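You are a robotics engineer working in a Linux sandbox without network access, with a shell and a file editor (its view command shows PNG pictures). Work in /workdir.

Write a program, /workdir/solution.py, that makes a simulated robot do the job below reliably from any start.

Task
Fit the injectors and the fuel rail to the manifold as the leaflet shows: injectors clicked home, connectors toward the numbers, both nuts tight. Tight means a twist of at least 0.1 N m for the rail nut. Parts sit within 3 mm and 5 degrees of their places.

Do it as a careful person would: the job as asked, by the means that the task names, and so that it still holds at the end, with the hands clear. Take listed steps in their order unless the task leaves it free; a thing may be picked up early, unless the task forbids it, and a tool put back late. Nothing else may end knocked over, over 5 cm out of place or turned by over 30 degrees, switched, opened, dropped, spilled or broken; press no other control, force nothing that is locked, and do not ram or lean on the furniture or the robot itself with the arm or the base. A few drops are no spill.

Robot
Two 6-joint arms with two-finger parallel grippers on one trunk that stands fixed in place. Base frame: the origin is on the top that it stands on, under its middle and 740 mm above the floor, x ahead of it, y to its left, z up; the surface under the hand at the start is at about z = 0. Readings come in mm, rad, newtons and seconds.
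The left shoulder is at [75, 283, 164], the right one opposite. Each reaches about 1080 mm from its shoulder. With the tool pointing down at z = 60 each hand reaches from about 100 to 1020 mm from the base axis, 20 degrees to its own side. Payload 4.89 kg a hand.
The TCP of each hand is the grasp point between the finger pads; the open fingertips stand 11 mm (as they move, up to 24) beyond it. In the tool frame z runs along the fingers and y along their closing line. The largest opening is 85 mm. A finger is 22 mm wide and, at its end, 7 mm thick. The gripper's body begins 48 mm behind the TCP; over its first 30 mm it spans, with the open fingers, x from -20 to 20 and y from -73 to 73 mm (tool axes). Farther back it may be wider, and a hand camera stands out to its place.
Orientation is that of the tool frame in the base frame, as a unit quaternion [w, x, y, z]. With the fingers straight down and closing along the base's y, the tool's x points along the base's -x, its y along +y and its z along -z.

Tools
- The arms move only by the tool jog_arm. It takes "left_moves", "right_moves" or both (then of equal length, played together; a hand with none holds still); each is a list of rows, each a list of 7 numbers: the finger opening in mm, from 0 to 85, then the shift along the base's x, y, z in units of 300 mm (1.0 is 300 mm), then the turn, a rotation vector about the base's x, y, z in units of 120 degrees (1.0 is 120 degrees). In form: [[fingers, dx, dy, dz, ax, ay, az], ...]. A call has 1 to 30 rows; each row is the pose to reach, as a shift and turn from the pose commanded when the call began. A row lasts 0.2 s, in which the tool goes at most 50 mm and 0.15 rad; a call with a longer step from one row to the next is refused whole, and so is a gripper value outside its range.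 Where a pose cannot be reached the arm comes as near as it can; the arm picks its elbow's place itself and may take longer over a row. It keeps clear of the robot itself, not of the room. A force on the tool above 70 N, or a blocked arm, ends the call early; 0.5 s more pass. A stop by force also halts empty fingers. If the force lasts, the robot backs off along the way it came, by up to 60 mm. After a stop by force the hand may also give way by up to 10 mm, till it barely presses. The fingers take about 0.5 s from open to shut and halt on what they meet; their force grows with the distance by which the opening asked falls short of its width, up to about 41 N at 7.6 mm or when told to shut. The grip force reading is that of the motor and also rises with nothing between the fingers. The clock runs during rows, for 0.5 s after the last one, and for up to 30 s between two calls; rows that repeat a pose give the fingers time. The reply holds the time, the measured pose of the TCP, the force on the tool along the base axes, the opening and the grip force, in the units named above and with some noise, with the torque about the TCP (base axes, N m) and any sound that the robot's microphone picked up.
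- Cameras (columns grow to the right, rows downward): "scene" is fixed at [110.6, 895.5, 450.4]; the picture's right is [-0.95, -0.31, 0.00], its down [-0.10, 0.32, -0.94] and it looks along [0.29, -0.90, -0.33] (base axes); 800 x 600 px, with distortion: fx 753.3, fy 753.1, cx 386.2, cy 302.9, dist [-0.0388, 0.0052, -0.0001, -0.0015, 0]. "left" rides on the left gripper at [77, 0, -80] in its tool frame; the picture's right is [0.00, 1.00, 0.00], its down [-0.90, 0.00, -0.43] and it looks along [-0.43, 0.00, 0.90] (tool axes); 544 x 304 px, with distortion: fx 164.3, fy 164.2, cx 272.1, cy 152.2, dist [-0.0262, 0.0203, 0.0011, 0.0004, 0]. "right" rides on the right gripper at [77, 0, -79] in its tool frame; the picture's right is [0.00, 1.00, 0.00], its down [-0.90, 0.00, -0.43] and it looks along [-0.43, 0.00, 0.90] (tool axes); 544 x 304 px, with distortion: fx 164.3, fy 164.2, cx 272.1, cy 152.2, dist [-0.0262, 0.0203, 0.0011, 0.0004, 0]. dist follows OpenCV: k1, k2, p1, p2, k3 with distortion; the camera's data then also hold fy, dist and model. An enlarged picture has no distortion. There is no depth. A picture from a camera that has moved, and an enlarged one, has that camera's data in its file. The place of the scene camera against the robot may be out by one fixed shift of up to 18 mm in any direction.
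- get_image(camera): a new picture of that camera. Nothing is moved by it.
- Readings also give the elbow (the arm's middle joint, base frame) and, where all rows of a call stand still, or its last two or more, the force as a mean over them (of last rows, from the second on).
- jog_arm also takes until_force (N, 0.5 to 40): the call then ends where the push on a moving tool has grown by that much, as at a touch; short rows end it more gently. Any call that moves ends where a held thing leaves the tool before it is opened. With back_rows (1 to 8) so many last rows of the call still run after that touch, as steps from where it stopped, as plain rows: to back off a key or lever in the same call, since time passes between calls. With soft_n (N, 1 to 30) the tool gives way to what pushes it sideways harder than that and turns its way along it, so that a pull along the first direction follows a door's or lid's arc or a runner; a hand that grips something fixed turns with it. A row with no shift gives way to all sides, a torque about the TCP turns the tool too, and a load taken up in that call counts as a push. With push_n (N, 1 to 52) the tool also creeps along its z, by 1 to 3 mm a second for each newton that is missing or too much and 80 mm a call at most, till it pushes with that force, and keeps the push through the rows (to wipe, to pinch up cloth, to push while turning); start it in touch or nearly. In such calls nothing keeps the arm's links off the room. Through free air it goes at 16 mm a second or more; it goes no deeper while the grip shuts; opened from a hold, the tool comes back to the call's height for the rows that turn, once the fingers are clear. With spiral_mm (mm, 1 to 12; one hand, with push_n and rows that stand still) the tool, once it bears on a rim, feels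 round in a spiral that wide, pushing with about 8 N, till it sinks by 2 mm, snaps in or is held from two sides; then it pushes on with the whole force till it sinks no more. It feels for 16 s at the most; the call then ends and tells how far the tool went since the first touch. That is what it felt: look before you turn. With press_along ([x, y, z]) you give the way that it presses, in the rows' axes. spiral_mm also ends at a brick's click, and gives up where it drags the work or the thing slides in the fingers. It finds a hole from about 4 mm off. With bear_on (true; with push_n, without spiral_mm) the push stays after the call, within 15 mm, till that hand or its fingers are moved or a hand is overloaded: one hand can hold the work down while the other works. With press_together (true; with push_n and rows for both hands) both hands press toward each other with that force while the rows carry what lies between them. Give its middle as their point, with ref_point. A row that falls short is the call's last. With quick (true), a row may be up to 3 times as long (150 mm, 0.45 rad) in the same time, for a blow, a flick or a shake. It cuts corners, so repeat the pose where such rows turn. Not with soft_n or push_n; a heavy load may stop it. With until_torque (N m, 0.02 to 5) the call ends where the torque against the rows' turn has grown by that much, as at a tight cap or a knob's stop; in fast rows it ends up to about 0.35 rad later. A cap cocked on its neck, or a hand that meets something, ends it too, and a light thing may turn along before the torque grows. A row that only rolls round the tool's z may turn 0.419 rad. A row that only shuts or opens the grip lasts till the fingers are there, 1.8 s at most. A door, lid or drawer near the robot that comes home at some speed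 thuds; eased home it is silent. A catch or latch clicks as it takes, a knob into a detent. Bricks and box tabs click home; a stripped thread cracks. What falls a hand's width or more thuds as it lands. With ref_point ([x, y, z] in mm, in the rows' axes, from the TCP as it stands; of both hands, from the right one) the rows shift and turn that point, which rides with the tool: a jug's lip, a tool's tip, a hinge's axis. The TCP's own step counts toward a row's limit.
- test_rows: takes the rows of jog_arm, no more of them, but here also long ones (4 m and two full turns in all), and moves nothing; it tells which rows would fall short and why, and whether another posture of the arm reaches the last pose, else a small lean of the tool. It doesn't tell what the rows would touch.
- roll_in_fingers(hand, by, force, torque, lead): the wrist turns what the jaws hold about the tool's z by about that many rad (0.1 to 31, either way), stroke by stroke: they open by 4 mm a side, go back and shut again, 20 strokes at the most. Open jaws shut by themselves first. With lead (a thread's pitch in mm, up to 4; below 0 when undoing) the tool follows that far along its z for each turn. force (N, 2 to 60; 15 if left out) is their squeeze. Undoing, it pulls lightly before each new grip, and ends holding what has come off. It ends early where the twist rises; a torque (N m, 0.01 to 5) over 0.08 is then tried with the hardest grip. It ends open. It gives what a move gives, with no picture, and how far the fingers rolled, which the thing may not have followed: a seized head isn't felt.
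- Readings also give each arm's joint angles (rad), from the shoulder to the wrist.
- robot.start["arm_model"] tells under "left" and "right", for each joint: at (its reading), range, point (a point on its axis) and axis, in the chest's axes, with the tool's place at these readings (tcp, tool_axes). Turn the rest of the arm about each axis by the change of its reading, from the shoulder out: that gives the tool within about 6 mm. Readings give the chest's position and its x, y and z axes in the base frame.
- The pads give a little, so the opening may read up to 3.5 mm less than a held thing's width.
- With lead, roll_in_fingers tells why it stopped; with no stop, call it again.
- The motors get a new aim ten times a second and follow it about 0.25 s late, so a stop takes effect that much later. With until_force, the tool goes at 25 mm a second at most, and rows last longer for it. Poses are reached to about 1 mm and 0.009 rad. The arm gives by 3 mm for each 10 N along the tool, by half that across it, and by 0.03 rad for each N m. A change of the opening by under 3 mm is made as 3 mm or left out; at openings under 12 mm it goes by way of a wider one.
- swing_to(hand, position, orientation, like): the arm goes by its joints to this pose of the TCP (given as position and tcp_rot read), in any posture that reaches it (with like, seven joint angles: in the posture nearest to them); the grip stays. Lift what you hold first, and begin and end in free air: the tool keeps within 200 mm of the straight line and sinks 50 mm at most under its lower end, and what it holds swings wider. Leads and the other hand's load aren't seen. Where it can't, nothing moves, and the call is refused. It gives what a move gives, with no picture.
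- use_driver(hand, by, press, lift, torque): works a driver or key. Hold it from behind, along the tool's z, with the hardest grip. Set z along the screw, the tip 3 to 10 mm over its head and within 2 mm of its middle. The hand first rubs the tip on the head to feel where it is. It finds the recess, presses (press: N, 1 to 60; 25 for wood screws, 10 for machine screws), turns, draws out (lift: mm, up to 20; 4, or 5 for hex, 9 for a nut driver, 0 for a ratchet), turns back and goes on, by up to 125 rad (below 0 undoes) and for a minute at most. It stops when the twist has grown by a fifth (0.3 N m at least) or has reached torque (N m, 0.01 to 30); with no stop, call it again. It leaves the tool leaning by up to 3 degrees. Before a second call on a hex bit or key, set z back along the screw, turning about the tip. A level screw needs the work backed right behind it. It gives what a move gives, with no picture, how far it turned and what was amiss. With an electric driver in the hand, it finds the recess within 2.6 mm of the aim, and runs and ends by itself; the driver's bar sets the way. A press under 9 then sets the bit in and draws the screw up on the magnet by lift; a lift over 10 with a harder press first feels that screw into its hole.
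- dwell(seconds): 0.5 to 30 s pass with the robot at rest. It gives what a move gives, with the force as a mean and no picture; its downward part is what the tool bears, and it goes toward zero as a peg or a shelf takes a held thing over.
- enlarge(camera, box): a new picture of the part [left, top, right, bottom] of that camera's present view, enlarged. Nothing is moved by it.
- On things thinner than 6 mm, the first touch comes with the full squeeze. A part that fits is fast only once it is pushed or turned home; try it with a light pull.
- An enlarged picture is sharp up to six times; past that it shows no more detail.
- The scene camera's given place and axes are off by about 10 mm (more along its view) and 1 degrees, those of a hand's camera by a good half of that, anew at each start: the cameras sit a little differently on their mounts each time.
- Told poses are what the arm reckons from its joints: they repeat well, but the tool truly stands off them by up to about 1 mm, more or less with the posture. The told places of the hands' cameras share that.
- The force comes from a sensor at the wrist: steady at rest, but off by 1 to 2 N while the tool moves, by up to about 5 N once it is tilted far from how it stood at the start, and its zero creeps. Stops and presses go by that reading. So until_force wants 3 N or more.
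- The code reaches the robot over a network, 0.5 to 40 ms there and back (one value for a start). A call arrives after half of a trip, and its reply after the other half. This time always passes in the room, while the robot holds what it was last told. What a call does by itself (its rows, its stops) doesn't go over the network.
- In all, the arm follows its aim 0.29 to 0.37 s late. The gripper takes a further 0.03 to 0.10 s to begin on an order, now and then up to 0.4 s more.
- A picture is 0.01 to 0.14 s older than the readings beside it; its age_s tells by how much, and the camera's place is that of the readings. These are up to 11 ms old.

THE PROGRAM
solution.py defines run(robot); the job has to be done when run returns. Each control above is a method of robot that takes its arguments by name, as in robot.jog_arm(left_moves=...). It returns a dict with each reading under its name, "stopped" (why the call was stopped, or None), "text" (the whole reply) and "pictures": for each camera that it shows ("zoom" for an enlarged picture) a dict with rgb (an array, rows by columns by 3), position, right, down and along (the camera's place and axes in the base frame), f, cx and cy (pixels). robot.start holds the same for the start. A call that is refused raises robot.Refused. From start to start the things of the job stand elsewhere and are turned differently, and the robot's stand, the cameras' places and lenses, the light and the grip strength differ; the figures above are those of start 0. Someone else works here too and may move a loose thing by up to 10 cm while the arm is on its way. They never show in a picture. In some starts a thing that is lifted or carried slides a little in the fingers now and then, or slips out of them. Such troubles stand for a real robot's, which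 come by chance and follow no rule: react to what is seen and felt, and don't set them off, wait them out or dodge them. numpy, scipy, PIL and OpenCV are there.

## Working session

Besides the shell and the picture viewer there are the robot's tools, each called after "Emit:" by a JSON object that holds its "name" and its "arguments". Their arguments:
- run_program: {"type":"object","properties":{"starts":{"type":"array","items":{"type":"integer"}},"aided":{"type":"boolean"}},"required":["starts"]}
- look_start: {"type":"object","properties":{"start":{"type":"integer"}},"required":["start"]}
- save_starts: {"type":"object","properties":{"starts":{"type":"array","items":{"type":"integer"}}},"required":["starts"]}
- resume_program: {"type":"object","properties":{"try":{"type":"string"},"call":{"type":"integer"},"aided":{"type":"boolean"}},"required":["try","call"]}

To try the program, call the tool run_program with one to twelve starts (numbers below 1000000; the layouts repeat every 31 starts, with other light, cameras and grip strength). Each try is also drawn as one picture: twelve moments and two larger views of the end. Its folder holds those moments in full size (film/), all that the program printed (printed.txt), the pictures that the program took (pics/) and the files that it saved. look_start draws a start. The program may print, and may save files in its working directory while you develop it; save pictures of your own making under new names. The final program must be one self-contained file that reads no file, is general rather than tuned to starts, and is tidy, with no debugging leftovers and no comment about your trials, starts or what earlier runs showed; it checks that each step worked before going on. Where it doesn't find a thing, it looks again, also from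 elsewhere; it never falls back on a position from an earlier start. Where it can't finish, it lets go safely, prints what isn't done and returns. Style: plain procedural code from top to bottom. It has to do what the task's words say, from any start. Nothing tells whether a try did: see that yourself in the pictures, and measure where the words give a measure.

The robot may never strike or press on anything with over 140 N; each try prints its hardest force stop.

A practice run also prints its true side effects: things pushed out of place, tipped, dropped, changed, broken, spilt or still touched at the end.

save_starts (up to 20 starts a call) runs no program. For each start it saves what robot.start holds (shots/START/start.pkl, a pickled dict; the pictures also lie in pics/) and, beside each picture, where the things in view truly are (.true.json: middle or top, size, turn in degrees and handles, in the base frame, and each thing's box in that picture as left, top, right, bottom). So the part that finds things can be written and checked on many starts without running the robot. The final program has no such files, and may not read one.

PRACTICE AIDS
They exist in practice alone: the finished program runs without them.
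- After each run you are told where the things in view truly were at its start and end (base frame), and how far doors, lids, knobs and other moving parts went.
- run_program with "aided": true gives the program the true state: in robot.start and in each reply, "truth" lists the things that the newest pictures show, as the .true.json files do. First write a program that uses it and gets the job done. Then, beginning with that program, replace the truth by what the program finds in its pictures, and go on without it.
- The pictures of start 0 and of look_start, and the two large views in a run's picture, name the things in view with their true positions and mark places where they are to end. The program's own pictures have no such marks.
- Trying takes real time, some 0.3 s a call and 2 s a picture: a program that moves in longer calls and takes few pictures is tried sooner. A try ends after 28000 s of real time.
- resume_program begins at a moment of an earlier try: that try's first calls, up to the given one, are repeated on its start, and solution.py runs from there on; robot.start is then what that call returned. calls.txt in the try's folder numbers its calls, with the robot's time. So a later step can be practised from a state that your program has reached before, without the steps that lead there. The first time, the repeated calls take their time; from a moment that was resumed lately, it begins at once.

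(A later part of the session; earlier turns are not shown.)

```bash
cd /workdir && cat src/30_arms.py src/40_look.py
```

```text
# ---------------------------------------------------------------- the arms and what is around them

HANDS = ("left", "right")
OTHER = {"left": "right", "right": "left"}
# The left arm is the mirror image of the right one.
MIRROR = {"left": np.array([1.0, -1.0, 1.0]), "right": np.ones(3)}
SHOULDER = np.array([60.0, -420.0, 164.0])
UPPER_ARM, FOREARM, SIDESTEP, WRIST, HAND = 425.0, 392.0, 134.0, 100.0, 242.0
LOWEST = np.array([-2.9, -1.6, 0.2, -1.1, 0.25, -2.99])
HIGHEST = np.array([2.9, 1.9, 2.74, 4.7, 2.89, 2.99])
DOWNWARD = np.diag([-1.0, 1.0, -1.0])
DOWN = np.array([0.0, 0.0, -1.0])
UP = -DOWN
GIVE = 0.3      # how far the arm gives along the tool, for each newton

reading = {}    # the robot's newest readings
aims = {}       # the pose that each hand was last told
openings = {}   # the opening that each hand was last told
world = {}      # name: (shape, pose) of everything that stands or lies on the table
held = {}       # hand: (shape, pose in the tool frame)
leads = []      # poses near which a part has gone missing


class Trouble(Exception):
    """A step did not work."""


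class Dropped(Exception):
    """A part has left the fingers."""


def tool_pose(hand):
    w, x, y, z = reading[hand + "_tcp_rot"]
    return pose(reading[hand + "_position"], Rotation.from_quat([x, y, z, w]).as_matrix())


def joints_of(hand):
    return np.delete(reading[hand + "_joint angles"], 2)


def width_of(hand):
    return int(np.clip(round(reading[hand + "_opening"]), 0, 85))


def forward(hand, joints):
    """For rows of joint angles: the tool poses, and the links as centres and radii of balls."""
    q = np.atleast_2d(joints).T
    ahead = np.stack([np.cos(q[0]), np.sin(q[0]), 0 * q[0]], 1)
    side = np.cross(UP, ahead)
    pitch = q[1] + q[2] - q[3]
    turn = Rotation.from_euler("ZYX", np.stack([q[0], pitch, np.pi / 2 - q[4]], 1))
    axes = (turn * Rotation.from_rotvec(np.outer(q[5], DOWN))).as_matrix() @ DOWNWARD
    link, tool_z = turn.apply([1, 0, 0]), axes[:, :, 2]
    hub = SHOULDER + 0 * ahead
    root = hub + 138 * side
    elbow = root + UPPER_ARM * (np.sin(q[1])[:, None] * ahead + np.outer(np.cos(q[1]), UP))
    wrist1 = elbow - 131 * side + FOREARM * (np.sin(q[1] + q[2])[:, None] * ahead + np.outer(np.cos(q[1] + q[2]), UP))
    wrist2 = wrist1 + 127 * side
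    wrist3 = wrist2 + WRIST * link
    limbs = [(hub - 160 * UP, hub - 160 * UP, 77, 1), (hub - 110 * UP, hub + 15 * UP, 62, 5), (hub, root + 20 * side, 62, 5),
             (root, elbow, 53, 13), (elbow + 20 * side, elbow - 125 * side, 61, 5), (elbow - 131 * side, wrist1, 43, 13),
             (wrist1 - 22 * side, wrist2, 44, 6), (wrist2 - 22 * link, wrist3, 44, 5),
             (wrist3 - 22 * tool_z, wrist3 + 50 * tool_z, 43, 3)]
    centres = np.concatenate([np.linspace(start, end, count, axis=1) for start, end, _, count in limbs], 1)
    tools = np.tile(np.eye(4), (len(ahead), 1, 1))
    tools[:, :3, :3] = axes * np.outer(MIRROR[hand], MIRROR[hand])
    tools[:, :3, 3] = (wrist3 + HAND * tool_z) * MIRROR[hand]
    return tools, centres * MIRROR[hand], np.repeat([limb[2] for limb in limbs], [limb[3] for limb in limbs])


# The balls of forward() by the part of the arm.
UPPER, LOWER, MOVING, WRISTS = slice(0, 24), slice(29, 42), slice(11, None), slice(42, None)
# The robot keeps farther off its joints' housings than their size would ask.
HALO = np.repeat([12, 22, 20, 28, 8, 22, 20, 2, 12, 0], [1, 5, 5, 2, 9, 2, 5, 13, 6, 8])


def solve(hand, tools):
    """Joint angles for tool poses, in the arm's present kind of posture; a row of nan where there are none."""
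    tools = np.reshape(tools, (-1, 4, 4))
    axes = tools[:, :3, :3] * np.outer(MIRROR[hand], MIRROR[hand])
    wrist = tools[:, :3, 3] * MIRROR[hand] - HAND * axes[:, :, 2] - SHOULDER
    with np.errstate(invalid="ignore"):
        reach = np.sqrt(wrist[:, 0] ** 2 + wrist[:, 1] ** 2 - SIDESTEP ** 2)
        swing = np.arctan2(wrist[:, 1], wrist[:, 0]) - np.arctan2(SIDESTEP, reach)
        rest = Rotation.from_rotvec(np.outer(np.nan_to_num(swing), DOWN)).as_matrix() @ axes @ DOWNWARD
        pitch = np.arctan2(rest[:, 0, 2], rest[:, 2, 2])
        ahead, up = reach - WRIST * np.cos(pitch), wrist[:, 2] + WRIST * np.sin(pitch)
        elbow = np.arccos((ahead ** 2 + up ** 2 - UPPER_ARM ** 2 - FOREARM ** 2) / (2 * UPPER_ARM * FOREARM))
        lean = np.arctan2(ahead, up) - np.arctan2(FOREARM * np.sin(elbow), UPPER_ARM + FOREARM * np.cos(elbow))
        joints = np.stack([swing, lean, elbow, lean + elbow - pitch, np.arccos(-rest[:, 1, 2].clip(-1, 1)),
                           -np.arctan2(rest[:, 1, 0], rest[:, 1, 1])], 1)
        joints = (joints - LOWEST) % (2 * np.pi) + LOWEST
        joints[~(joints <= HIGHEST).all(1)] = np.nan
    return joints


def ball_gaps(points, radii, centres, sizes):
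    """For each row of points, its least distance from a row of balls."""
    squares = (points ** 2).sum(-1)[:, :, None] + (centres ** 2).sum(-1)[:, None] - 2 * points @ np.swapaxes(centres, 1, 2)
    return (np.sqrt(np.maximum(squares, 0)) - np.reshape(radii, (-1, 1)) - sizes).min((1, 2))


def clearance(hand, joints, opening, skip=(), other=None, loads=None):
    """For rows of joint angles, the least room between the arm with its load and everything else.

    other gives the joints and the opening of the other arm, loads what the hands hold; both as now if left out.
    """
    loads = held if loads is None else loads
    tools, centres, radii = forward(hand, joints)
    local = gripper_cloud(opening)
    margins = np.clip(-local[:, 2] / 20, 0, 5)
    if hand in loads:
        carried = place(loads[hand][1], cloud(loads[hand][0]))
        local, margins = np.vstack([local, carried]), np.append(margins, np.zeros(len(carried)))
    tips = local @ np.swapaxes(tools[:, :3, :3], 1, 2) + tools[:, None, :3, 3]
    points = np.concatenate([centres[:, MOVING], tips], 1)
    sizes = np.append(radii[MOVING] + 4, margins)
    other_joints, other_opening = other or (joints_of(OTHER[hand]), width_of(OTHER[hand]))
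    other_tools, other_centres, _ = forward(OTHER[hand], other_joints)
    things = [thing for name, thing in world.items() if name not in skip]
    things.append((gripper_shape(other_opening), other_tools[0]))
    if OTHER[hand] in loads:
        things.append((loads[OTHER[hand]][0], other_tools[0] @ loads[OTHER[hand]][1]))
    room = [(points[..., 2] - sizes).min(1), (840 - abs(points[..., 1]) - sizes).min(1),
            (points[..., 0] + 450 - sizes).min(1)]
    room += [(distance_to(shape, frame, points, sizes + 20) - sizes).min(1) for shape, frame in things]
    radii = radii + HALO
    other_tips = place(other_tools[0], gripper_cloud(other_opening)[::3])[None]
    room += [ball_gaps(points, np.append(radii[MOVING], margins), other_centres, radii) - 8,
             ball_gaps(centres, radii, other_tips, 8),
             ball_gaps(tips, margins, centres[:, UPPER], radii[UPPER]) - 5,
             ball_gaps(tips, margins, centres[:, LOWER], radii[LOWER]),
             ball_gaps(centres[:, WRISTS], radii[WRISTS], centres[:, :6], radii[:6]) - 5]
    return np.minimum(np.min(room, 0), 20.0)


def between(hand, start, end, step=18.0):
    """Joint angles from start to end, so that no part of the arm goes much over a step at a time."""
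    rough = np.linspace(start, end, 6)
    tools, centres, _ = forward(hand, rough)
    spots = np.concatenate([centres, tools[:, None, :3, 3]], 1)
    spin = abs(end[5] - start[5]) * (170 if hand in held and held[hand][0] is RAIL else 100)
    length = np.linalg.norm(np.diff(spots, axis=0), axis=2).max(1).sum() + spin
    return np.linspace(start, end, int(length / step) + 2)


def route(hand, goal, opening):
    """A clear way through joint space from where the arm is, as a list of corners; None if there is none."""
    start = joints_of(hand)
    ends = np.array([start, goal])
    end_spots = forward(hand, ends)[0][:, :3, 3]
    end_room = clearance(hand, ends, opening)

    def is_clear(a, b):
        way = between(hand, a, b)
        for part in (way[2::5], np.delete(way, np.s_[2::5], 0)):
            if len(part):
                away = np.linalg.norm(forward(hand, part)[0][:, None, :3, 3] - end_spots, axis=2)
                need = np.minimum((end_room - 1.5 + 0.15 * away).min(1), 15)
                if (clearance(hand, part, opening) < need).any():
                    return False
        return True

    if is_clear(start, goal):
        return [start, goal]
    chance = np.random.default_rng(0)
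    trees = [[[start]], [[goal]]]
    for attempt in range(160):
        own, far = trees[attempt % 2], trees[1 - attempt % 2]
        if attempt < 8:
            branch = own[-1]
            corner = solve(hand, shifted(forward(hand, branch[-1])[0][0], UP * 70))[0]
        else:
            branch = own[chance.integers(len(own))]
            corner = branch[-1] + (far[0][0] - branch[-1]) * chance.uniform(0, 0.7, 6) + chance.normal(0, 0.1 + attempt / 400, 6)
            corner = corner.clip(LOWEST, HIGHEST)
        if np.isnan(corner).any() or clearance(hand, corner, opening)[0] < 15 or not is_clear(branch[-1], corner):
            continue
        own.append(branch + [corner])
        for meeting in sorted(far, key=lambda way: np.linalg.norm(way[-1] - corner))[:3]:
            if is_clear(corner, meeting[-1]):
                way = own[-1] + meeting[::-1]
                return way if attempt % 2 == 0 else way[::-1]
    return None


# ---------------------------------------------------------------- moving


def note(reply):
    reading.update({key: value for key, value in reply.items() if key != "pictures"})
    return reply


def jog(robot, hand, poses, opening=None, **options):
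    """One call through these tool poses; the opening stays as it was told unless one is given."""
    if opening is not None:
        openings[hand] = opening
    rows = [[float(value) for value in (openings[hand], *(goal[:3, 3] - aims[hand][:3, 3]) / 300,
                                        *turn_between(aims[hand], goal) / np.radians(120))] for goal in poses]
    reply = note(robot.jog_arm(**{hand + "_moves": rows}, **options))
    reached = tool_pose(hand)
    far, turned = gap(reached, poses[-1])
    if "push_n" in options:
        aims[hand] = reached @ pose((0, 0, GIVE * options["push_n"] + 2))
    elif reply["stopped"] or far > 2 or turned > 0.025:
        aims[hand] = reached
    else:
        aims[hand] = blend(poses[-1], reached, 0.2)
    for holder in list(held):
        if reading[holder + "_opening"] < 5:
            leads.append(tool_pose(holder) @ held.pop(holder)[1])
            raise Dropped(f"the part has slipped out of the {holder} hand")
    return reply


def blend(start, end, share):
    return pose(start[:3, 3] + share * (end[:3, 3] - start[:3, 3]),
                pose(turn=share * turn_between(start, end))[:3, :3] @ start[:3, :3])


def line(start, end, step=20.0):
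    far, turned = gap(start, end)
    count = int(max(far / step, turned / 0.1)) + 1
    return [blend(start, end, (k + 1) / count) for k in range(count)]


def follow(robot, hand, poses, opening=None, **options):
    """Goes through poses in as many calls as they need; raises Trouble where the hand doesn't get there."""
    while poses:
        count = 1
        while count < min(len(poses), 30) and gap(aims[hand], poses[count])[1] < 2.5:
            count += 1
        reply = jog(robot, hand, poses[:count], opening, **options)
        if not reply["stopped"] and 2 < gap(tool_pose(hand), poses[count - 1])[0] < 20:
            reply = jog(robot, hand, line(aims[hand], poses[count - 1]), opening, **options)
        far, turned = gap(tool_pose(hand), poses[count - 1])
        if reply["stopped"] or far > 5 or turned > 0.05:
            raise Trouble(f"the {hand} hand stopped short: {reply['stopped']}")
        poses = poses[count:]


def straight(robot, hand, goal, opening=None, step=20.0, **options):
    follow(robot, hand, line(aims[hand], goal, step), opening, **options)


def travel(robot, hand, goal, opening=None):
    """Takes the hand to a pose by a clear way."""
    joints = solve(hand, goal)[0]
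    if opening is not None and hand not in held:
        width = max(opening, width_of(hand))
    else:
        width = width_of(hand)
    corners = None if np.isnan(joints).any() else route(hand, joints, int(width))
    if corners is None:
        raise Trouble(f"no clear way for the {hand} arm")
    way = np.concatenate([between(hand, a, b, 6.0) for a, b in zip(corners, corners[1:])])
    tools = forward(hand, way)[0]
    tools[0], tools[-1] = aims[hand], goal
    poses, last = [], 0
    for k in range(1, len(way)):
        far, turned = gap(tools[last], tools[k])
        if k - 1 > last and (far > 46 or turned > 0.14 or abs(way[k] - way[last]).max() > 0.2):
            last = k - 1
            poses.append(tools[last])
    follow(robot, hand, poses + [goal, goal], opening)


def set_fingers(robot, hand, opening, rows=2):
    aim = aims[hand]
    jog(robot, hand, [aim] * rows, opening)
    aims[hand] = aim


def parked(hand, swing=-0.7):
    """A compact posture above the table's side."""
    return np.array([swing, -0.35, 1.5, 1.15, np.pi / 2, 0.0])


def withdraw(robot, hand):
    """Takes a hand to its own side of the table's middle."""
    tools = np.array([level(240, -160 * MIRROR[hand][1], yaw, 240) @ pose(turn=DOWNWARD) for yaw in np.arange(8) * np.pi / 4])
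    costs = np.nan_to_num(np.linalg.norm(solve(hand, tools) - joints_of(hand), axis=1), nan=99)
    travel(robot, hand, tools[costs.argmin()])


def park(robot, hand, swing=-0.7):
    joints = parked(hand, swing)
    if abs(joints_of(hand) - joints).max() > 0.05:
        try:
            travel(robot, hand, forward(hand, joints)[0][0])
        except Trouble:
            withdraw(robot, OTHER[hand])
            travel(robot, hand, forward(hand, joints)[0][0])
# ---------------------------------------------------------------- looking

lenses = {}     # hand: a whole view of its camera, with the camera's told place in the tool frame
manifolds = {}  # hand: the manifold's pose as that arm reckons it
# The ray of the hand camera that looks are aimed along passes well clear of the fingers.
SIGHT = pose(turn=(0, -0.17, 0))


def camera_at(hand, tools):
    return tools @ lenses[hand]["in tool"] @ mounts[hand]


def corners(shape, frame, margin=0.0):
    """Points that enclose a shape with a margin."""
    points = np.concatenate([part["points"] for part in shape])
    points = points[ConvexHull(points).vertices]
    return (place(frame, points)[:, None] + margin * np.vstack([np.eye(3), -np.eye(3)])).reshape(-1, 3)


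def cover_of(skip, **postures):
    """Both arms, in these postures or as they stand, and all things but those named in skip."""
    things, balls = [thing for name, thing in world.items() if name not in skip and name != "unknown"], []
    for hand in HANDS:
        tools, centres, radii = forward(hand, postures.get(hand, joints_of(hand)))
        things.append((gripper_shape(width_of(hand)), tools[0] if hand in postures else tool_pose(hand)))
        balls.append(centres[0])
    return things, np.vstack(balls), np.tile(radii, 2)


def snap(robot, hand, points, skip=()):
    """An enlarged picture of these points from where the hand is. Things named in skip hide nothing."""
    size = lenses[hand]["size"]
    pixels = project(lenses[hand], points, camera_at(hand, tool_pose(hand))).clip(0, size)
    low, high = pixels.min(0), pixels.max(0)
    half = size / 2 * np.clip(((high - low) / size).max(), 1 / 6, 1)
    middle = np.clip((low + high) / 2, half, size - half)
    reply = robot.enlarge(camera=hand, box=[float(value) for value in (*(middle - half), *(middle + half))])
    return make_view(reply["pictures"]["zoom"], hand, cover_of(skip))


def slant(toward, angle):
    """A direction that leans from straight down by an angle, toward a heading."""
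    return np.array([np.sin(angle) * np.cos(toward), np.sin(angle) * np.sin(toward), -np.cos(angle)])


def ring(angle, count=8):
    return [slant(2 * np.pi * k / count, angle) for k in range(count)]


def vantages(hand, points, distance, directions, skip=(), yaws=np.arange(12) * np.pi / 6, prefer=1.5):
    """Tool poses that see the points along one of the directions: the handy ones with a free view first.

    prefer tells how much the first direction is preferred.
    """
    middle = (points.min(0) + points.max(0)) / 2
    camera = camera_at(hand, np.eye(4))[:3, 3]
    tools, costs = [], []
    for direction in directions:
        lean = np.cross(DOWN, direction)
        lean = pose(turn=unit(lean) * np.arccos(np.clip(DOWN @ direction, -1, 1)))
        for yaw in yaws:
            axes = (lean @ level(0, 0, yaw) @ pose(turn=DOWNWARD) @ inverse(SIGHT))[:3, :3]
            tools.append(pose(middle - direction * distance - axes @ camera, axes))
            costs.append(prefer * np.linalg.norm(direction - directions[0]))
    tools, joints = np.array(tools), solve(hand, tools)
    costs = np.array(costs) + 0.5 * np.linalg.norm((joints - joints_of(hand)) * (1.5, 1, 1, 0.7, 0.7, 0.5), axis=1)
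    usable = np.flatnonzero(~np.isnan(costs))
    usable = usable[np.argsort(costs[usable])][:48]
    if len(usable):
        usable = usable[clearance(hand, joints[usable], max(width_of(hand), 60)) >= 15]
    spots = points[:: max(1, len(points) // 24)]
    for k in usable:
        blocked = hidden(cover_of(skip, **{hand: joints[k]}), camera_at(hand, tools[k])[:3, 3], spots, 0.0)
        across = place(inverse(tools[k] @ pose(camera) @ SIGHT), spots)
        costs[k] += 5 * np.mean(blocked | (abs(across[:, 0] / across[:, 2]) > 0.5))
    return [tools[k] for k in usable[np.argsort(costs[usable])]]


def move_to_see(robot, hand, points, distance, directions, skip=(), **choice):
    for tool in vantages(hand, points, distance, directions, skip, **choice)[:4]:
        try:
            return travel(robot, hand, tool, 60)
        except Trouble:
            continue
    raise Trouble(f"the {hand} hand finds no place to look from")


def look(robot, hand, points, distance, directions, margin=0.0, skip=(), **choice):
    """Goes where the points are seen well and takes their picture."""
    move_to_see(robot, hand, points, distance, directions, skip, **choice)
    return snap(robot, hand, (points[:, None] + margin * np.vstack([np.eye(3), -np.eye(3)])).reshape(-1, 3), skip)


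# ---------------------------------------------------------------- finding things

TABLE = ((-50.0, 800.0), (-720.0, 720.0))
CELL = 3.0
GRID = [np.arange(low - 60, high + 60, CELL) for low, high in TABLE]
ROUGH = np.array([30, 30, 30, 0.02, 0.02, 0.5])


def plan_view(views, height):
    """The edges of the views, merged into one map of the table at this height."""
    grid = np.stack([*np.meshgrid(*GRID, indexing="ij"), np.full((len(GRID[0]), len(GRID[1])), height)], -1)
    total, count = 0, 0
    for view in views:
        pixels, coarse = project(view, grid).astype(np.float32), grid[::4, ::4]
        seen = visible(view, coarse.reshape(-1, 3)).reshape(coarse.shape[:2]).astype(np.float32)
        seen = cv2.resize(seen, grid.shape[1::-1]) * in_picture(view, pixels)
        field = edge_field(cv2.remap(view["maps"]["any"], pixels, None, cv2.INTER_LINEAR, borderMode=cv2.BORDER_REPLICATE), 1.0)
        total, count = total + (1j * field[..., 1] - field[..., 0]) * seen, count + seen
    return total / np.maximum(count, 1)


def search(shape, views, heights, yaws, spread=ON_TABLE):
    """Finds a shape anywhere on the table by its level edges at these heights; gives its pose and the share seen."""
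    size = [fft.next_fast_len(len(axis)) for axis in GRID]
    above = dict(views[0], told=pose((0, 0, 9000), np.diag([1, -1, -1])) @ inverse(mounts[views[0]["hand"]]),
                 f=9000.0, centre=np.full(2, 500), size=np.full(2, 1000), cover=NO_COVER)
    points, _, normals, _ = outline(shape, np.eye(4), above, CELL)
    layers = []
    for height in heights:
        own = abs(points[:, 2] - height) < 5
        layers.append((fft.fft2(plan_view(views, height), size).astype(np.complex64),
                       points[own, :2] @ (1, 1j), (normals[own] @ (1, -1j)) ** 2))
    peaks = []
    for yaw in yaws:
        total = 0
        for spectrum, spots, ways in layers:
            stencil, spots = np.zeros(size, np.complex64), spots * np.exp(1j * yaw) / CELL
            stencil[spots.real.round().astype(int), spots.imag.round().astype(int)] = ways * np.exp(2j * yaw)
            total = total + spectrum * fft.fft2(stencil).conj()
        score = fft.ifft2(total).real[:len(GRID[0]), :len(GRID[1])]
        score *= np.outer(*((axis + span.min() > low - 20) & (axis + span.max() < high + 20)
                            for axis, span, (low, high) in zip(GRID, place(level(0, 0, yaw), points).T, TABLE)))
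        for _ in range(3):
            row, column = np.unravel_index(score.argmax(), score.shape)
            peaks.append((score[row, column], level(GRID[0][row], GRID[1][column], yaw)))
            score[max(row - 12, 0):row + 13, max(column - 12, 0):column + 13] = 0
    guesses, fits = [], []
    for _, guess in sorted(peaks, key=lambda peak: -peak[0]):
        if len(guesses) == 7 or any((np.array(gap(guess, other)) < (36, 0.2)).all() for other in guesses):
            continue
        guesses.append(guess)
        showing = [view for view in views if visible(view, corners(shape, guess, 3)).any()]
        if showing:
            frame, share = fit(shape, guess, showing, spread, (5, 4, 3, 2))
            fits.append((share * sum(len(outline(shape, frame, view)[0]) for view in showing), share, frame))
    _, share, frame = max(fits, key=lambda found: found[0], default=(0, 0.0, np.eye(4)))
    return flatten(frame), share


def flatten(frame):
    return level(frame[0, 3], frame[1, 3], heading(frame))


def patch(x, y, half_x, half_y):
    return np.array([(x + dx, y + dy, 0.0) for dx in np.linspace(-half_x, half_x, 4) for dy in np.linspace(-half_y, half_y, 5)])


def calibrate(robot, hand):
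    """Finds how the hand's camera sits on its mount, and the manifold's pose, from several sides of the manifold."""
    manifold = world["manifold"][1]
    outward = np.pi / 2 if hand == "left" else -np.pi / 2
    views, seen = [], []
    for yaw, toward, angle, distance in ((0, 0, 0, 330), (0, 0, 0.45, 260), (0.8, outward + np.pi, 0.3, 300),
                                         (1.55, np.pi, 0.2, 330), (-0.8, np.pi, 0.35, 300), (-1.55, outward + np.pi, 0.3, 330)):
        directions = [slant(toward, angle), slant(toward, angle / 2)] + ring(0.3)
        view = look(robot, hand, corners(MANIFOLD, manifold), distance, directions, 15, ("manifold",),
                    yaws=heading(manifold) + yaw + np.array([0, 0.2, -0.2]))
        turns = (0,) if views else np.radians([-3, -1.5, 0, 1.5, 3])
        guesses = [slide(MANIFOLD, shifted(manifold, UP * rise), view, 28, turns) for rise in ((0,) if views else (-14, 0, 14))]
        found, share = max((fit(MANIFOLD, guess, [view], ROUGH) for guess in guesses), key=lambda result: result[1])
        if share < 0.4:
            continue
        views.append(view)
        seen.append(place(inverse(camera_of(view)) @ found, corners(MANIFOLD[:1], np.eye(4))))

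        def misses(values):
            mount, frame = pose(values[:3], values[3:6]), level(*values[6:])
            return np.concatenate([values[:6] / MOUNT_SPREAD] + [
                (place(one["told"] @ mount, points) - corners(MANIFOLD[:1], frame)).ravel() / 4 for one, points in zip(views, seen)])

        values = least_squares(misses, [0, 0, 0, 0, 0, 0, *manifold[:2, 3], heading(manifold)]).x
        mounts[hand], manifold = pose(values[:3], values[3:6]), level(*values[6:])
    if len(views) < 4:
        raise Trouble("the manifold isn't seen well enough")
    manifold, _ = fit(MANIFOLD, manifold, views, ON_TABLE, (4, 3, 2, 2), with_mount=True)
    manifolds[hand] = flatten(manifold)
    world["manifold"] = (MANIFOLD, manifolds[hand])


def find_manifold(robot):
    for hand, y in (("left", 100), ("right", -100), ("left", 300), ("right", -300)):
        park(robot, OTHER[hand])
        view = look(robot, hand, patch(350, y, 170, 400), 520, [DOWN] + ring(0.25))
        found, share = search(MANIFOLD, [view], (8, 52, 68), np.radians(np.arange(0, 360, 4)), ROUGH)
        if share > 0.4:
            world["manifold"] = (MANIFOLD, found)
            return
    raise Trouble("the manifold isn't found")


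def find_leaflet(robot):
    """The leaflet stands beyond the manifold and faces the robot. Gives the view that shows it."""
    for hand, y in (("left", 120), ("right", -50), ("left", 300)):
        park(robot, OTHER[hand])
        view = look(robot, hand, patch(600, y, 120, 420), 560, [slant(0, 0.3)] + ring(0.4), skip=["leaflet"])
        found, share = search(LEAFLET, [view], range(9, 170, 20), np.radians(np.arange(-45, 46, 2)), ROUGH)
        if share > 0.6:
            world["leaflet"] = (LEAFLET, found)
            world.pop("unknown", None)
            return view
    raise Trouble("the leaflet isn't found")


def wake(robot):
    """Takes the first readings and lifts both hands above everything."""
    note(robot.start)
    world.update(mast=(MAST, np.eye(4)), unknown=([box((300, 900), TABLE[1], (0, 280))], np.eye(4)))
    for hand in HANDS:
        aims[hand], openings[hand] = tool_pose(hand), 85
        lenses[hand] = make_view(robot.start["pictures"][hand], hand, NO_COVER)
        lenses[hand]["in tool"] = inverse(tool_pose(hand)) @ lenses[hand]["told"]
    for hand in HANDS:
        if aims[hand][2, 3] < 350:
            straight(robot, hand, shifted(aims[hand], UP * (350 - aims[hand][2, 3])), step=40)
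```

```bash
cd /workdir && cat src/45_parts.py
```

```text
# ---------------------------------------------------------------- the loose parts

LYING = np.array([level(0, 0, yaw) @ ALONG_X @ level(0, 0, roll) @ pose((0, 0, -7))
                  for yaw in np.arange(24) * np.pi / 12 for roll in (-1.45, 1.45, -2.5, 2.5)])
ORANGE_AT = [(x, 0, z) for x in (-6, 0, 6) for z in (-1, 6, 13)] + [(x, 0, x / 2.7 + z) for x in (14, 20) for z in (-1.5, 1.5, 4.5)]
BARE_AT = [(0, 0, -10), (0, 0, -16), (0, 0, 27), (-15, 0, 2), (-15, 0, 12), (15, 0, -7), (14, 0, 21), (30, 0, 12)]
GREEN_AT = [(0, 0, -31), (0, 0, 31)]
RAIL_CLOUD = cloud(RAIL)
ALL_ROUND = np.arange(12) * np.pi / 6
NEARLY = np.array([4, 4, 4, 0.15, 0.15, 0.2])
serials = itertools.count()


def on_table(view, points):
    """Which points lie over the table and aren't hidden in the view."""
    inside = ((points[:, :2] > np.array(TABLE)[:, 0]) & (points[:, :2] < np.array(TABLE)[:, 1])).all(1)
    return inside & visible(view, points)


def pixels_per_mm(view, point):
    return view["f"] / place(inverse(camera_of(view)), point)[2]


def orange_match(view, frame):
    """How well an injector's orange parts match the orange patches that they touch in a view, from 0 to 2."""
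    drawn = np.zeros(view["size"][::-1], np.uint8)
    for part in INJECTOR:
        if part["cue"] == "orange":
            pixels = project(view, place(frame, part["points"])).clip(-1e4, 1e4).round().astype(np.int32)
            cv2.fillConvexPoly(drawn, cv2.convexHull(pixels), 1)
    _, labels = cv2.connectedComponents((view["maps"]["orange"][..., 0] > 0.5).astype(np.uint8))
    seen = np.isin(labels, labels[(drawn > 0) & (labels > 0)])
    return (seen & drawn).sum() * (1 / max((seen | drawn).sum(), 1) + 1 / max(seen.sum(), 1))


def merit(shape, views, frame, share):
    """How well a part at a pose, with this share of its outline seen, explains the views."""
    if shape is INJECTOR:
        return share + 1.5 * np.mean([orange_match(view, frame) for view in views])
    if shape is RAIL:
        # Its bar looks alike from all sides, so it counts how much else is explained.
        length = max(len(outline(RAIL, frame, view)[0]) / pixels_per_mm(view, frame[:3, 3]) for view in views)
        points = place(frame, RAIL_CLOUD)
        depths = [points[:, 2]] + [distance_to(*world[name], points, 1) for name in ("manifold", "leaflet")]
        return (share - 0.35) * length / 200 - 3 * np.mean(np.min(depths, 0) < -4)
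    return share


def best_fit(shape, guesses, views, spread):
    """Fits a part from each guess; gives the best pose and the share of its outline that is seen."""
    scale = max(pixels_per_mm(view, guesses[0][:3, 3]) for view in views)
    reaches = np.array([6, 4, 2, 1, 0.7] if shape is RAIL else [3, 2, 1.2, 0.7, 0.5])
    fits = [fit(shape, guess, views, spread, np.maximum(reaches * scale, 2).round()) for guess in guesses]
    return max(fits, key=lambda found: merit(shape, views, *found))


def spun(frame, turns=(0, -0.26, 0.26, 0.52)):
    return [frame @ level(0, 0, turn) for turn in turns]


def resting(view, pixel, size):
    """The middle of a part of this half size that a pixel shows, resting on the table, the manifold or the rack."""
    heights = np.arange(150.0, -1, -2)[:, None]
    points = on_level(view, np.tile(pixel, (len(heights), 1)), heights)
    inside = [distance_to(*world[name], points, 1) < 0 for name in ("manifold", "rack") if name in world]
    return on_level(view, pixel[None], heights[np.any(inside + [heights[:, 0] == 0], 0).argmax()] + size)[0]


def patches(view, shape):
    """The patches of a part's own colour in a view: the middle pixel of each, its area and its length."""
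    colour = view["maps"]["orange"][..., 0]
    masks = [colour > 0.6]
    if shape is not INJECTOR:
        # Brass that glares is nearly white, so a patch that stands by itself may be pale in part.
        brass = view["maps"]["brass"][..., 0]
        colour = brass * (cv2.dilate(colour, np.ones((5, 5))) < 0.8)
        masks = [brass > 0.3, colour > 0.72]
    found, seeds = [], colour > 0.58
    for mask in masks:
        _, labels = cv2.connectedComponents(cv2.morphologyEx(mask.astype(np.uint8), cv2.MORPH_CLOSE, np.ones((5, 5))))
        for label in np.unique(labels[seeds & (labels > 0)]):
            pixels = np.argwhere(labels == label)[:, ::-1]
            middle, radius = cv2.minEnclosingCircle(pixels.astype(np.float32))
            scale = pixels_per_mm(view, resting(view, np.array(middle), 10))
            if len(pixels) > 25 * scale ** 2 and radius < (30 if shape is INJECTOR else 21) * scale:
                found.append((np.array(middle), len(pixels) / scale ** 2, 2 * radius / scale))
                seeds &= labels != label
    return found


def green_near(view, point, reach):
    return cv2.dilate(view["maps"]["green"], np.ones((2 * int(reach * pixels_per_mm(view, point)) + 1,) * 2))


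def lying_injectors(view):
    """The poses of the injectors that lie flat on the table in a view."""
    orange, found = view["maps"]["orange"][..., 0], []
    spots = on_level(view, np.argwhere(cv2.erode(orange, np.ones((3, 3))) > 0.6)[:, ::-1], 13)
    spots = spots[np.unique((spots / 2.5).round(), axis=0, return_index=True)[1]]
    spots = spots[on_table(view, spots)]
    if not len(spots):
        return found
    layers = (1, orange, ORANGE_AT), (-0.7, orange, BARE_AT), (0.4, green_near(view, spots.mean(0), 2.5), GREEN_AT)
    scores = sum(weight * sample(view, layer, spots[:, None, None] + np.array([place(lying, at) for lying in LYING])).mean(2)
                 for weight, layer, at in layers)
    while scores.max() > 0.62:
        centre = spots[scores.max(1).argmax()]
        near = np.flatnonzero(np.linalg.norm(spots - centre, axis=1) < 10)
        ways = np.argsort(-scores[near].max(0))[:4]
        guesses = [shifted(LYING[way], spots[near[scores[near, way].argmax()]]) for way in ways]
        frame, share = best_fit(INJECTOR, guesses, [view], NEARLY)
        if share > 0.5:
            found.append(frame)
            scores[distance_to(INJECTOR, frame, spots) < 4] = 0
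        scores[near] = 0
    return found


def shows(view, pixel, things, margin):
    """Whether the sight line of a pixel passes one of the things within a margin."""
    return hidden((things, *NO_COVER[1:]), camera_of(view)[:3, 3], on_level(view, pixel[None], 0), margin)[0]


def spot_injectors(view):
    """The poses of the loose injectors in a view; only the place is right for one that doesn't lie flat on the table."""
    found = lying_injectors(view)
    known = [(INJECTOR, frame) for frame in found] + [thing for name, thing in world.items() if name.startswith("injector")]
    for pixel, area, _ in patches(view, INJECTOR):
        middle = resting(view, pixel, 13)
        if area > 110 and on_table(view, middle[None])[0] and not shows(view, pixel, known, 2.0):
            found.append(shifted(LYING[0], middle))
    return found


def spot_nuts(view):
    """The places of the loose nuts in a view."""
    found = []
    others = [thing for name, thing in world.items() if thing[0] is RAIL or thing[0] is INJECTOR or name.startswith("nut")]
    if "rack" in world:
        others.append(([dict(rim, solid=True) for rim in RACK[1:]], world["rack"][1]))
    for pixel, area, length in patches(view, NUT):
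        middle = resting(view, pixel, NUT_TOP / 2)
        if area > 40 and 10 < length < 32 and on_table(view, middle[None])[0] and not shows(view, pixel, others, 3.0):
            found.append(pose(middle - UP * NUT_TOP / 2))
    return found


def rails_between(start, end):
    """Guesses for a rail whose brass ends are at two points."""
    along = unit(end - start)
    across = unit(np.cross(along, UP))
    frame = pose((start + end) / 2, np.stack([across, along, np.cross(across, along)], 1))
    return [frame @ level(0, 0, yaw) @ pose(turn=(0, roll, 0)) @ pose(-RAIL_ENDS.mean(0))
            for yaw in (0, np.pi) for roll in np.radians(np.arange(-96, 264, 15))]


def bars_in(view):
    """The likeliest places of the rail's two ends: its bar shows as two long edges that run from a brass patch."""
    field, eye, span = edge_field(view["maps"]["any"], 2), camera_of(view)[:3, 3], np.ptp(RAIL_ENDS[:, 1])
    others = [thing for name, thing in world.items() if name.startswith(("leaflet", "rack", "injector"))]
    pixels = [pixel for pixel, _, _ in patches(view, RAIL) if not shows(view, pixel, others, 2.0)]
    heights, yaws, bars = np.arange(9.0, 130, 19), np.radians(np.arange(360)), []
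    for pixel, near, far in itertools.product(pixels, heights, heights):
        start, ways = on_level(view, pixel[None], near)[0], slant(yaws, np.full(360, np.arccos((near - far) / span))).T
        points = start + ways[:, None] * np.linspace(20, span - 20, 18)[:, None]
        across = 10 * unit(np.cross(ways[:, None], points - eye))
        sides = project(view, np.array([points + across, points - across]))
        scores = edge_strength(field, sides, unit(sides[0] - sides[1])).mean((0, 2))
        scores += 0.2 * sample(view, view["maps"]["brass"][..., 0], start + ways * span)
        if on_table(view, start[None])[0]:
            bars.append((scores.max(), start, start + ways[scores.argmax()] * span))
    return [bar[1:] for bar in sorted(bars, key=lambda bar: -bar[0])[:12] if bar[0] > 0.15]


def likeliest(guesses, views):
    """The few guesses for the rail whose outlines lie best on edges."""
    fields = [edge_field(view["maps"]["any"], 2) for view in views]
    return sorted(guesses, key=lambda guess: -sum(edge_strength(field, *outline(RAIL, guess, view)[1:3]).sum()
                                                  for view, field in zip(views, fields)))[:14]


def spot_rail(views, expected=()):
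    """The pose of the rail in the views, upright on the table or else any way up; None if it isn't seen."""
    best = search(RAIL, views, (RAIL_TOP,), np.radians(np.arange(0, 360, 3)))
    for view in views:
        if merit(RAIL, views, *best) < 0.55:
            guesses = [guess for bar in bars_in(view) for guess in rails_between(*bar)]
            guesses = [*likeliest(guesses, [view]), *expected]
            other = best_fit(RAIL, guesses, [view], FREE / 3) if guesses else best
            best = other if merit(RAIL, views, *other) > merit(RAIL, views, *best) + 0.04 else best
    return best[0] if merit(RAIL, views, *best) > (0.1 if expected else 0.27) else None


def colour_centre(shape, views, near):
    """The point near another at which sight lines through the part's coloured patches meet."""
    lines, meetings = [], []
    for view in views:
        eye, pixels = camera_of(view)[:3, 3], [pixel for pixel, _, _ in patches(view, shape)] or [project(view, near)]
        lines.append([(eye, np.eye(3) - np.outer(ray, ray)) for ray in unit(on_level(view, np.array(pixels), 0) - eye)])
    for chosen in itertools.product(*lines):
        point = np.linalg.solve(sum((across for _, across in chosen), np.eye(3) * 1e-3),
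                                sum((across @ eye for eye, across in chosen), near * 1e-3))
        miss = sum(np.linalg.norm(across @ (point - eye)) for eye, across in chosen)
        meetings.append((miss + 0.15 * np.linalg.norm(point - near), point))
    return min(meetings, key=lambda meeting: meeting[0])[1]


def any_poses(shape, views, near):
    """Guesses from two views for a part that may lie any way up, and on top of something."""
    if shape is RAIL:
        ends = place(near, RAIL_ENDS)
        bars = [ends, [colour_centre(RAIL, views, end) for end in ends], *bars_in(views[0]), *bars_in(views[1])]
        return likeliest([guess for bar in bars for guess in rails_between(*bar)], views)
    centre = colour_centre(shape, views, middle_of(near))
    if shape is NUT:
        axes = [pose(), pose(turn=(np.pi, 0, 0))] + [level(0, 0, yaw) @ pose(turn=(0, 1.75, 0)) for yaw in np.arange(18) * np.pi / 9]
        return [shifted(guess, centre) @ pose((0, 0, -7)) for axis in axes for guess in spun(axis, (0, np.pi / 6))]
    turns = Rotation.random(8000, 0).as_matrix()
    scores = sum(sample(view, layer, centre + (np.array(at) - (5, 0, 7)) @ np.swapaxes(turns, 1, 2)).mean(1) for view in views
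                 for layer, at in ((view["maps"]["orange"][..., 0], ORANGE_AT), (green_near(view, centre, 4), GREEN_AT)))
    guesses = [pose(centre, turns[k]) @ pose((-5, 0, -7)) for k in np.argsort(-scores)[:200]]
    return sorted(guesses, key=lambda guess: -sum(orange_match(view, guess) for view in views))[:12]


def loose(kind=""):
    return [name for name in world if name.startswith("loose " + kind)]


def loose_name(shape):
    return f"loose {'injector' if shape is INJECTOR else 'nut' if shape is NUT else 'rail'} {next(serials)}"


def middle_of(frame):
    return place(frame, (0, 0, 7))


def register(views):
    """Enters the things of the views that aren't known yet."""
    if "rack" not in world:
        frame, share = search(RACK, views, (24,), np.radians(np.arange(0, 90, 3)))
        if share > 0.6:
            world["rack"] = (RACK, frame)
    if not any(shape is RAIL for shape, _ in world.values()):
        frame = spot_rail(views)
        if frame is not None:
            world[loose_name(RAIL)] = (RAIL, frame)
    for kind, shape, spot in (("injector", INJECTOR, spot_injectors), ("nut", NUT, spot_nuts)):
        found = [(len(outline(shape, frame, view)[0]), frame) for view in views for frame in spot(view)]
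        for _, frame in sorted(found, key=lambda sighting: -sighting[0]):
            if all(np.linalg.norm(middle_of(frame) - middle_of(world[name][1])) > (17 if shape is NUT else 28) for name in loose(kind)):
                world[loose_name(shape)] = (shape, frame)


def scan(robot, places, size, distance, directions, swing):
    """Looks at places of the table, each with the hand given, and enters what lies there."""
    views = []
    for hand, x, y in places:
        try:
            park(robot, OTHER[hand], swing)
            views.append(look(robot, hand, patch(x, y, size, 1.1 * size), distance, directions, skip=loose()))
        except Trouble:
            continue
    if views:
        register(views)


def survey(robot, first=DOWN, swing=-1.5):
    """Looks over the whole table, each hand over the far side."""
    places = (("left", 170, -380), ("left", 490, -380), ("left", 490, -60), ("left", 190, -120),
              ("right", 190, 150), ("right", 470, 200), ("right", 440, 480), ("right", 150, 440))
    scan(robot, places, 200, 480, [first] + ring(0.25) + ring(0.5), swing)


def look_around(robot, frame):
    x, y = frame[:2, 3]
    beside_an_arm = x < 330 and abs(y) > 200
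    hand = "left" if (y > 0) != beside_an_arm else "right"
    scan(robot, [(hand, x, y)], 200, 440, [DOWN] + ring(0.3) + ring(0.6), -1.5)
```

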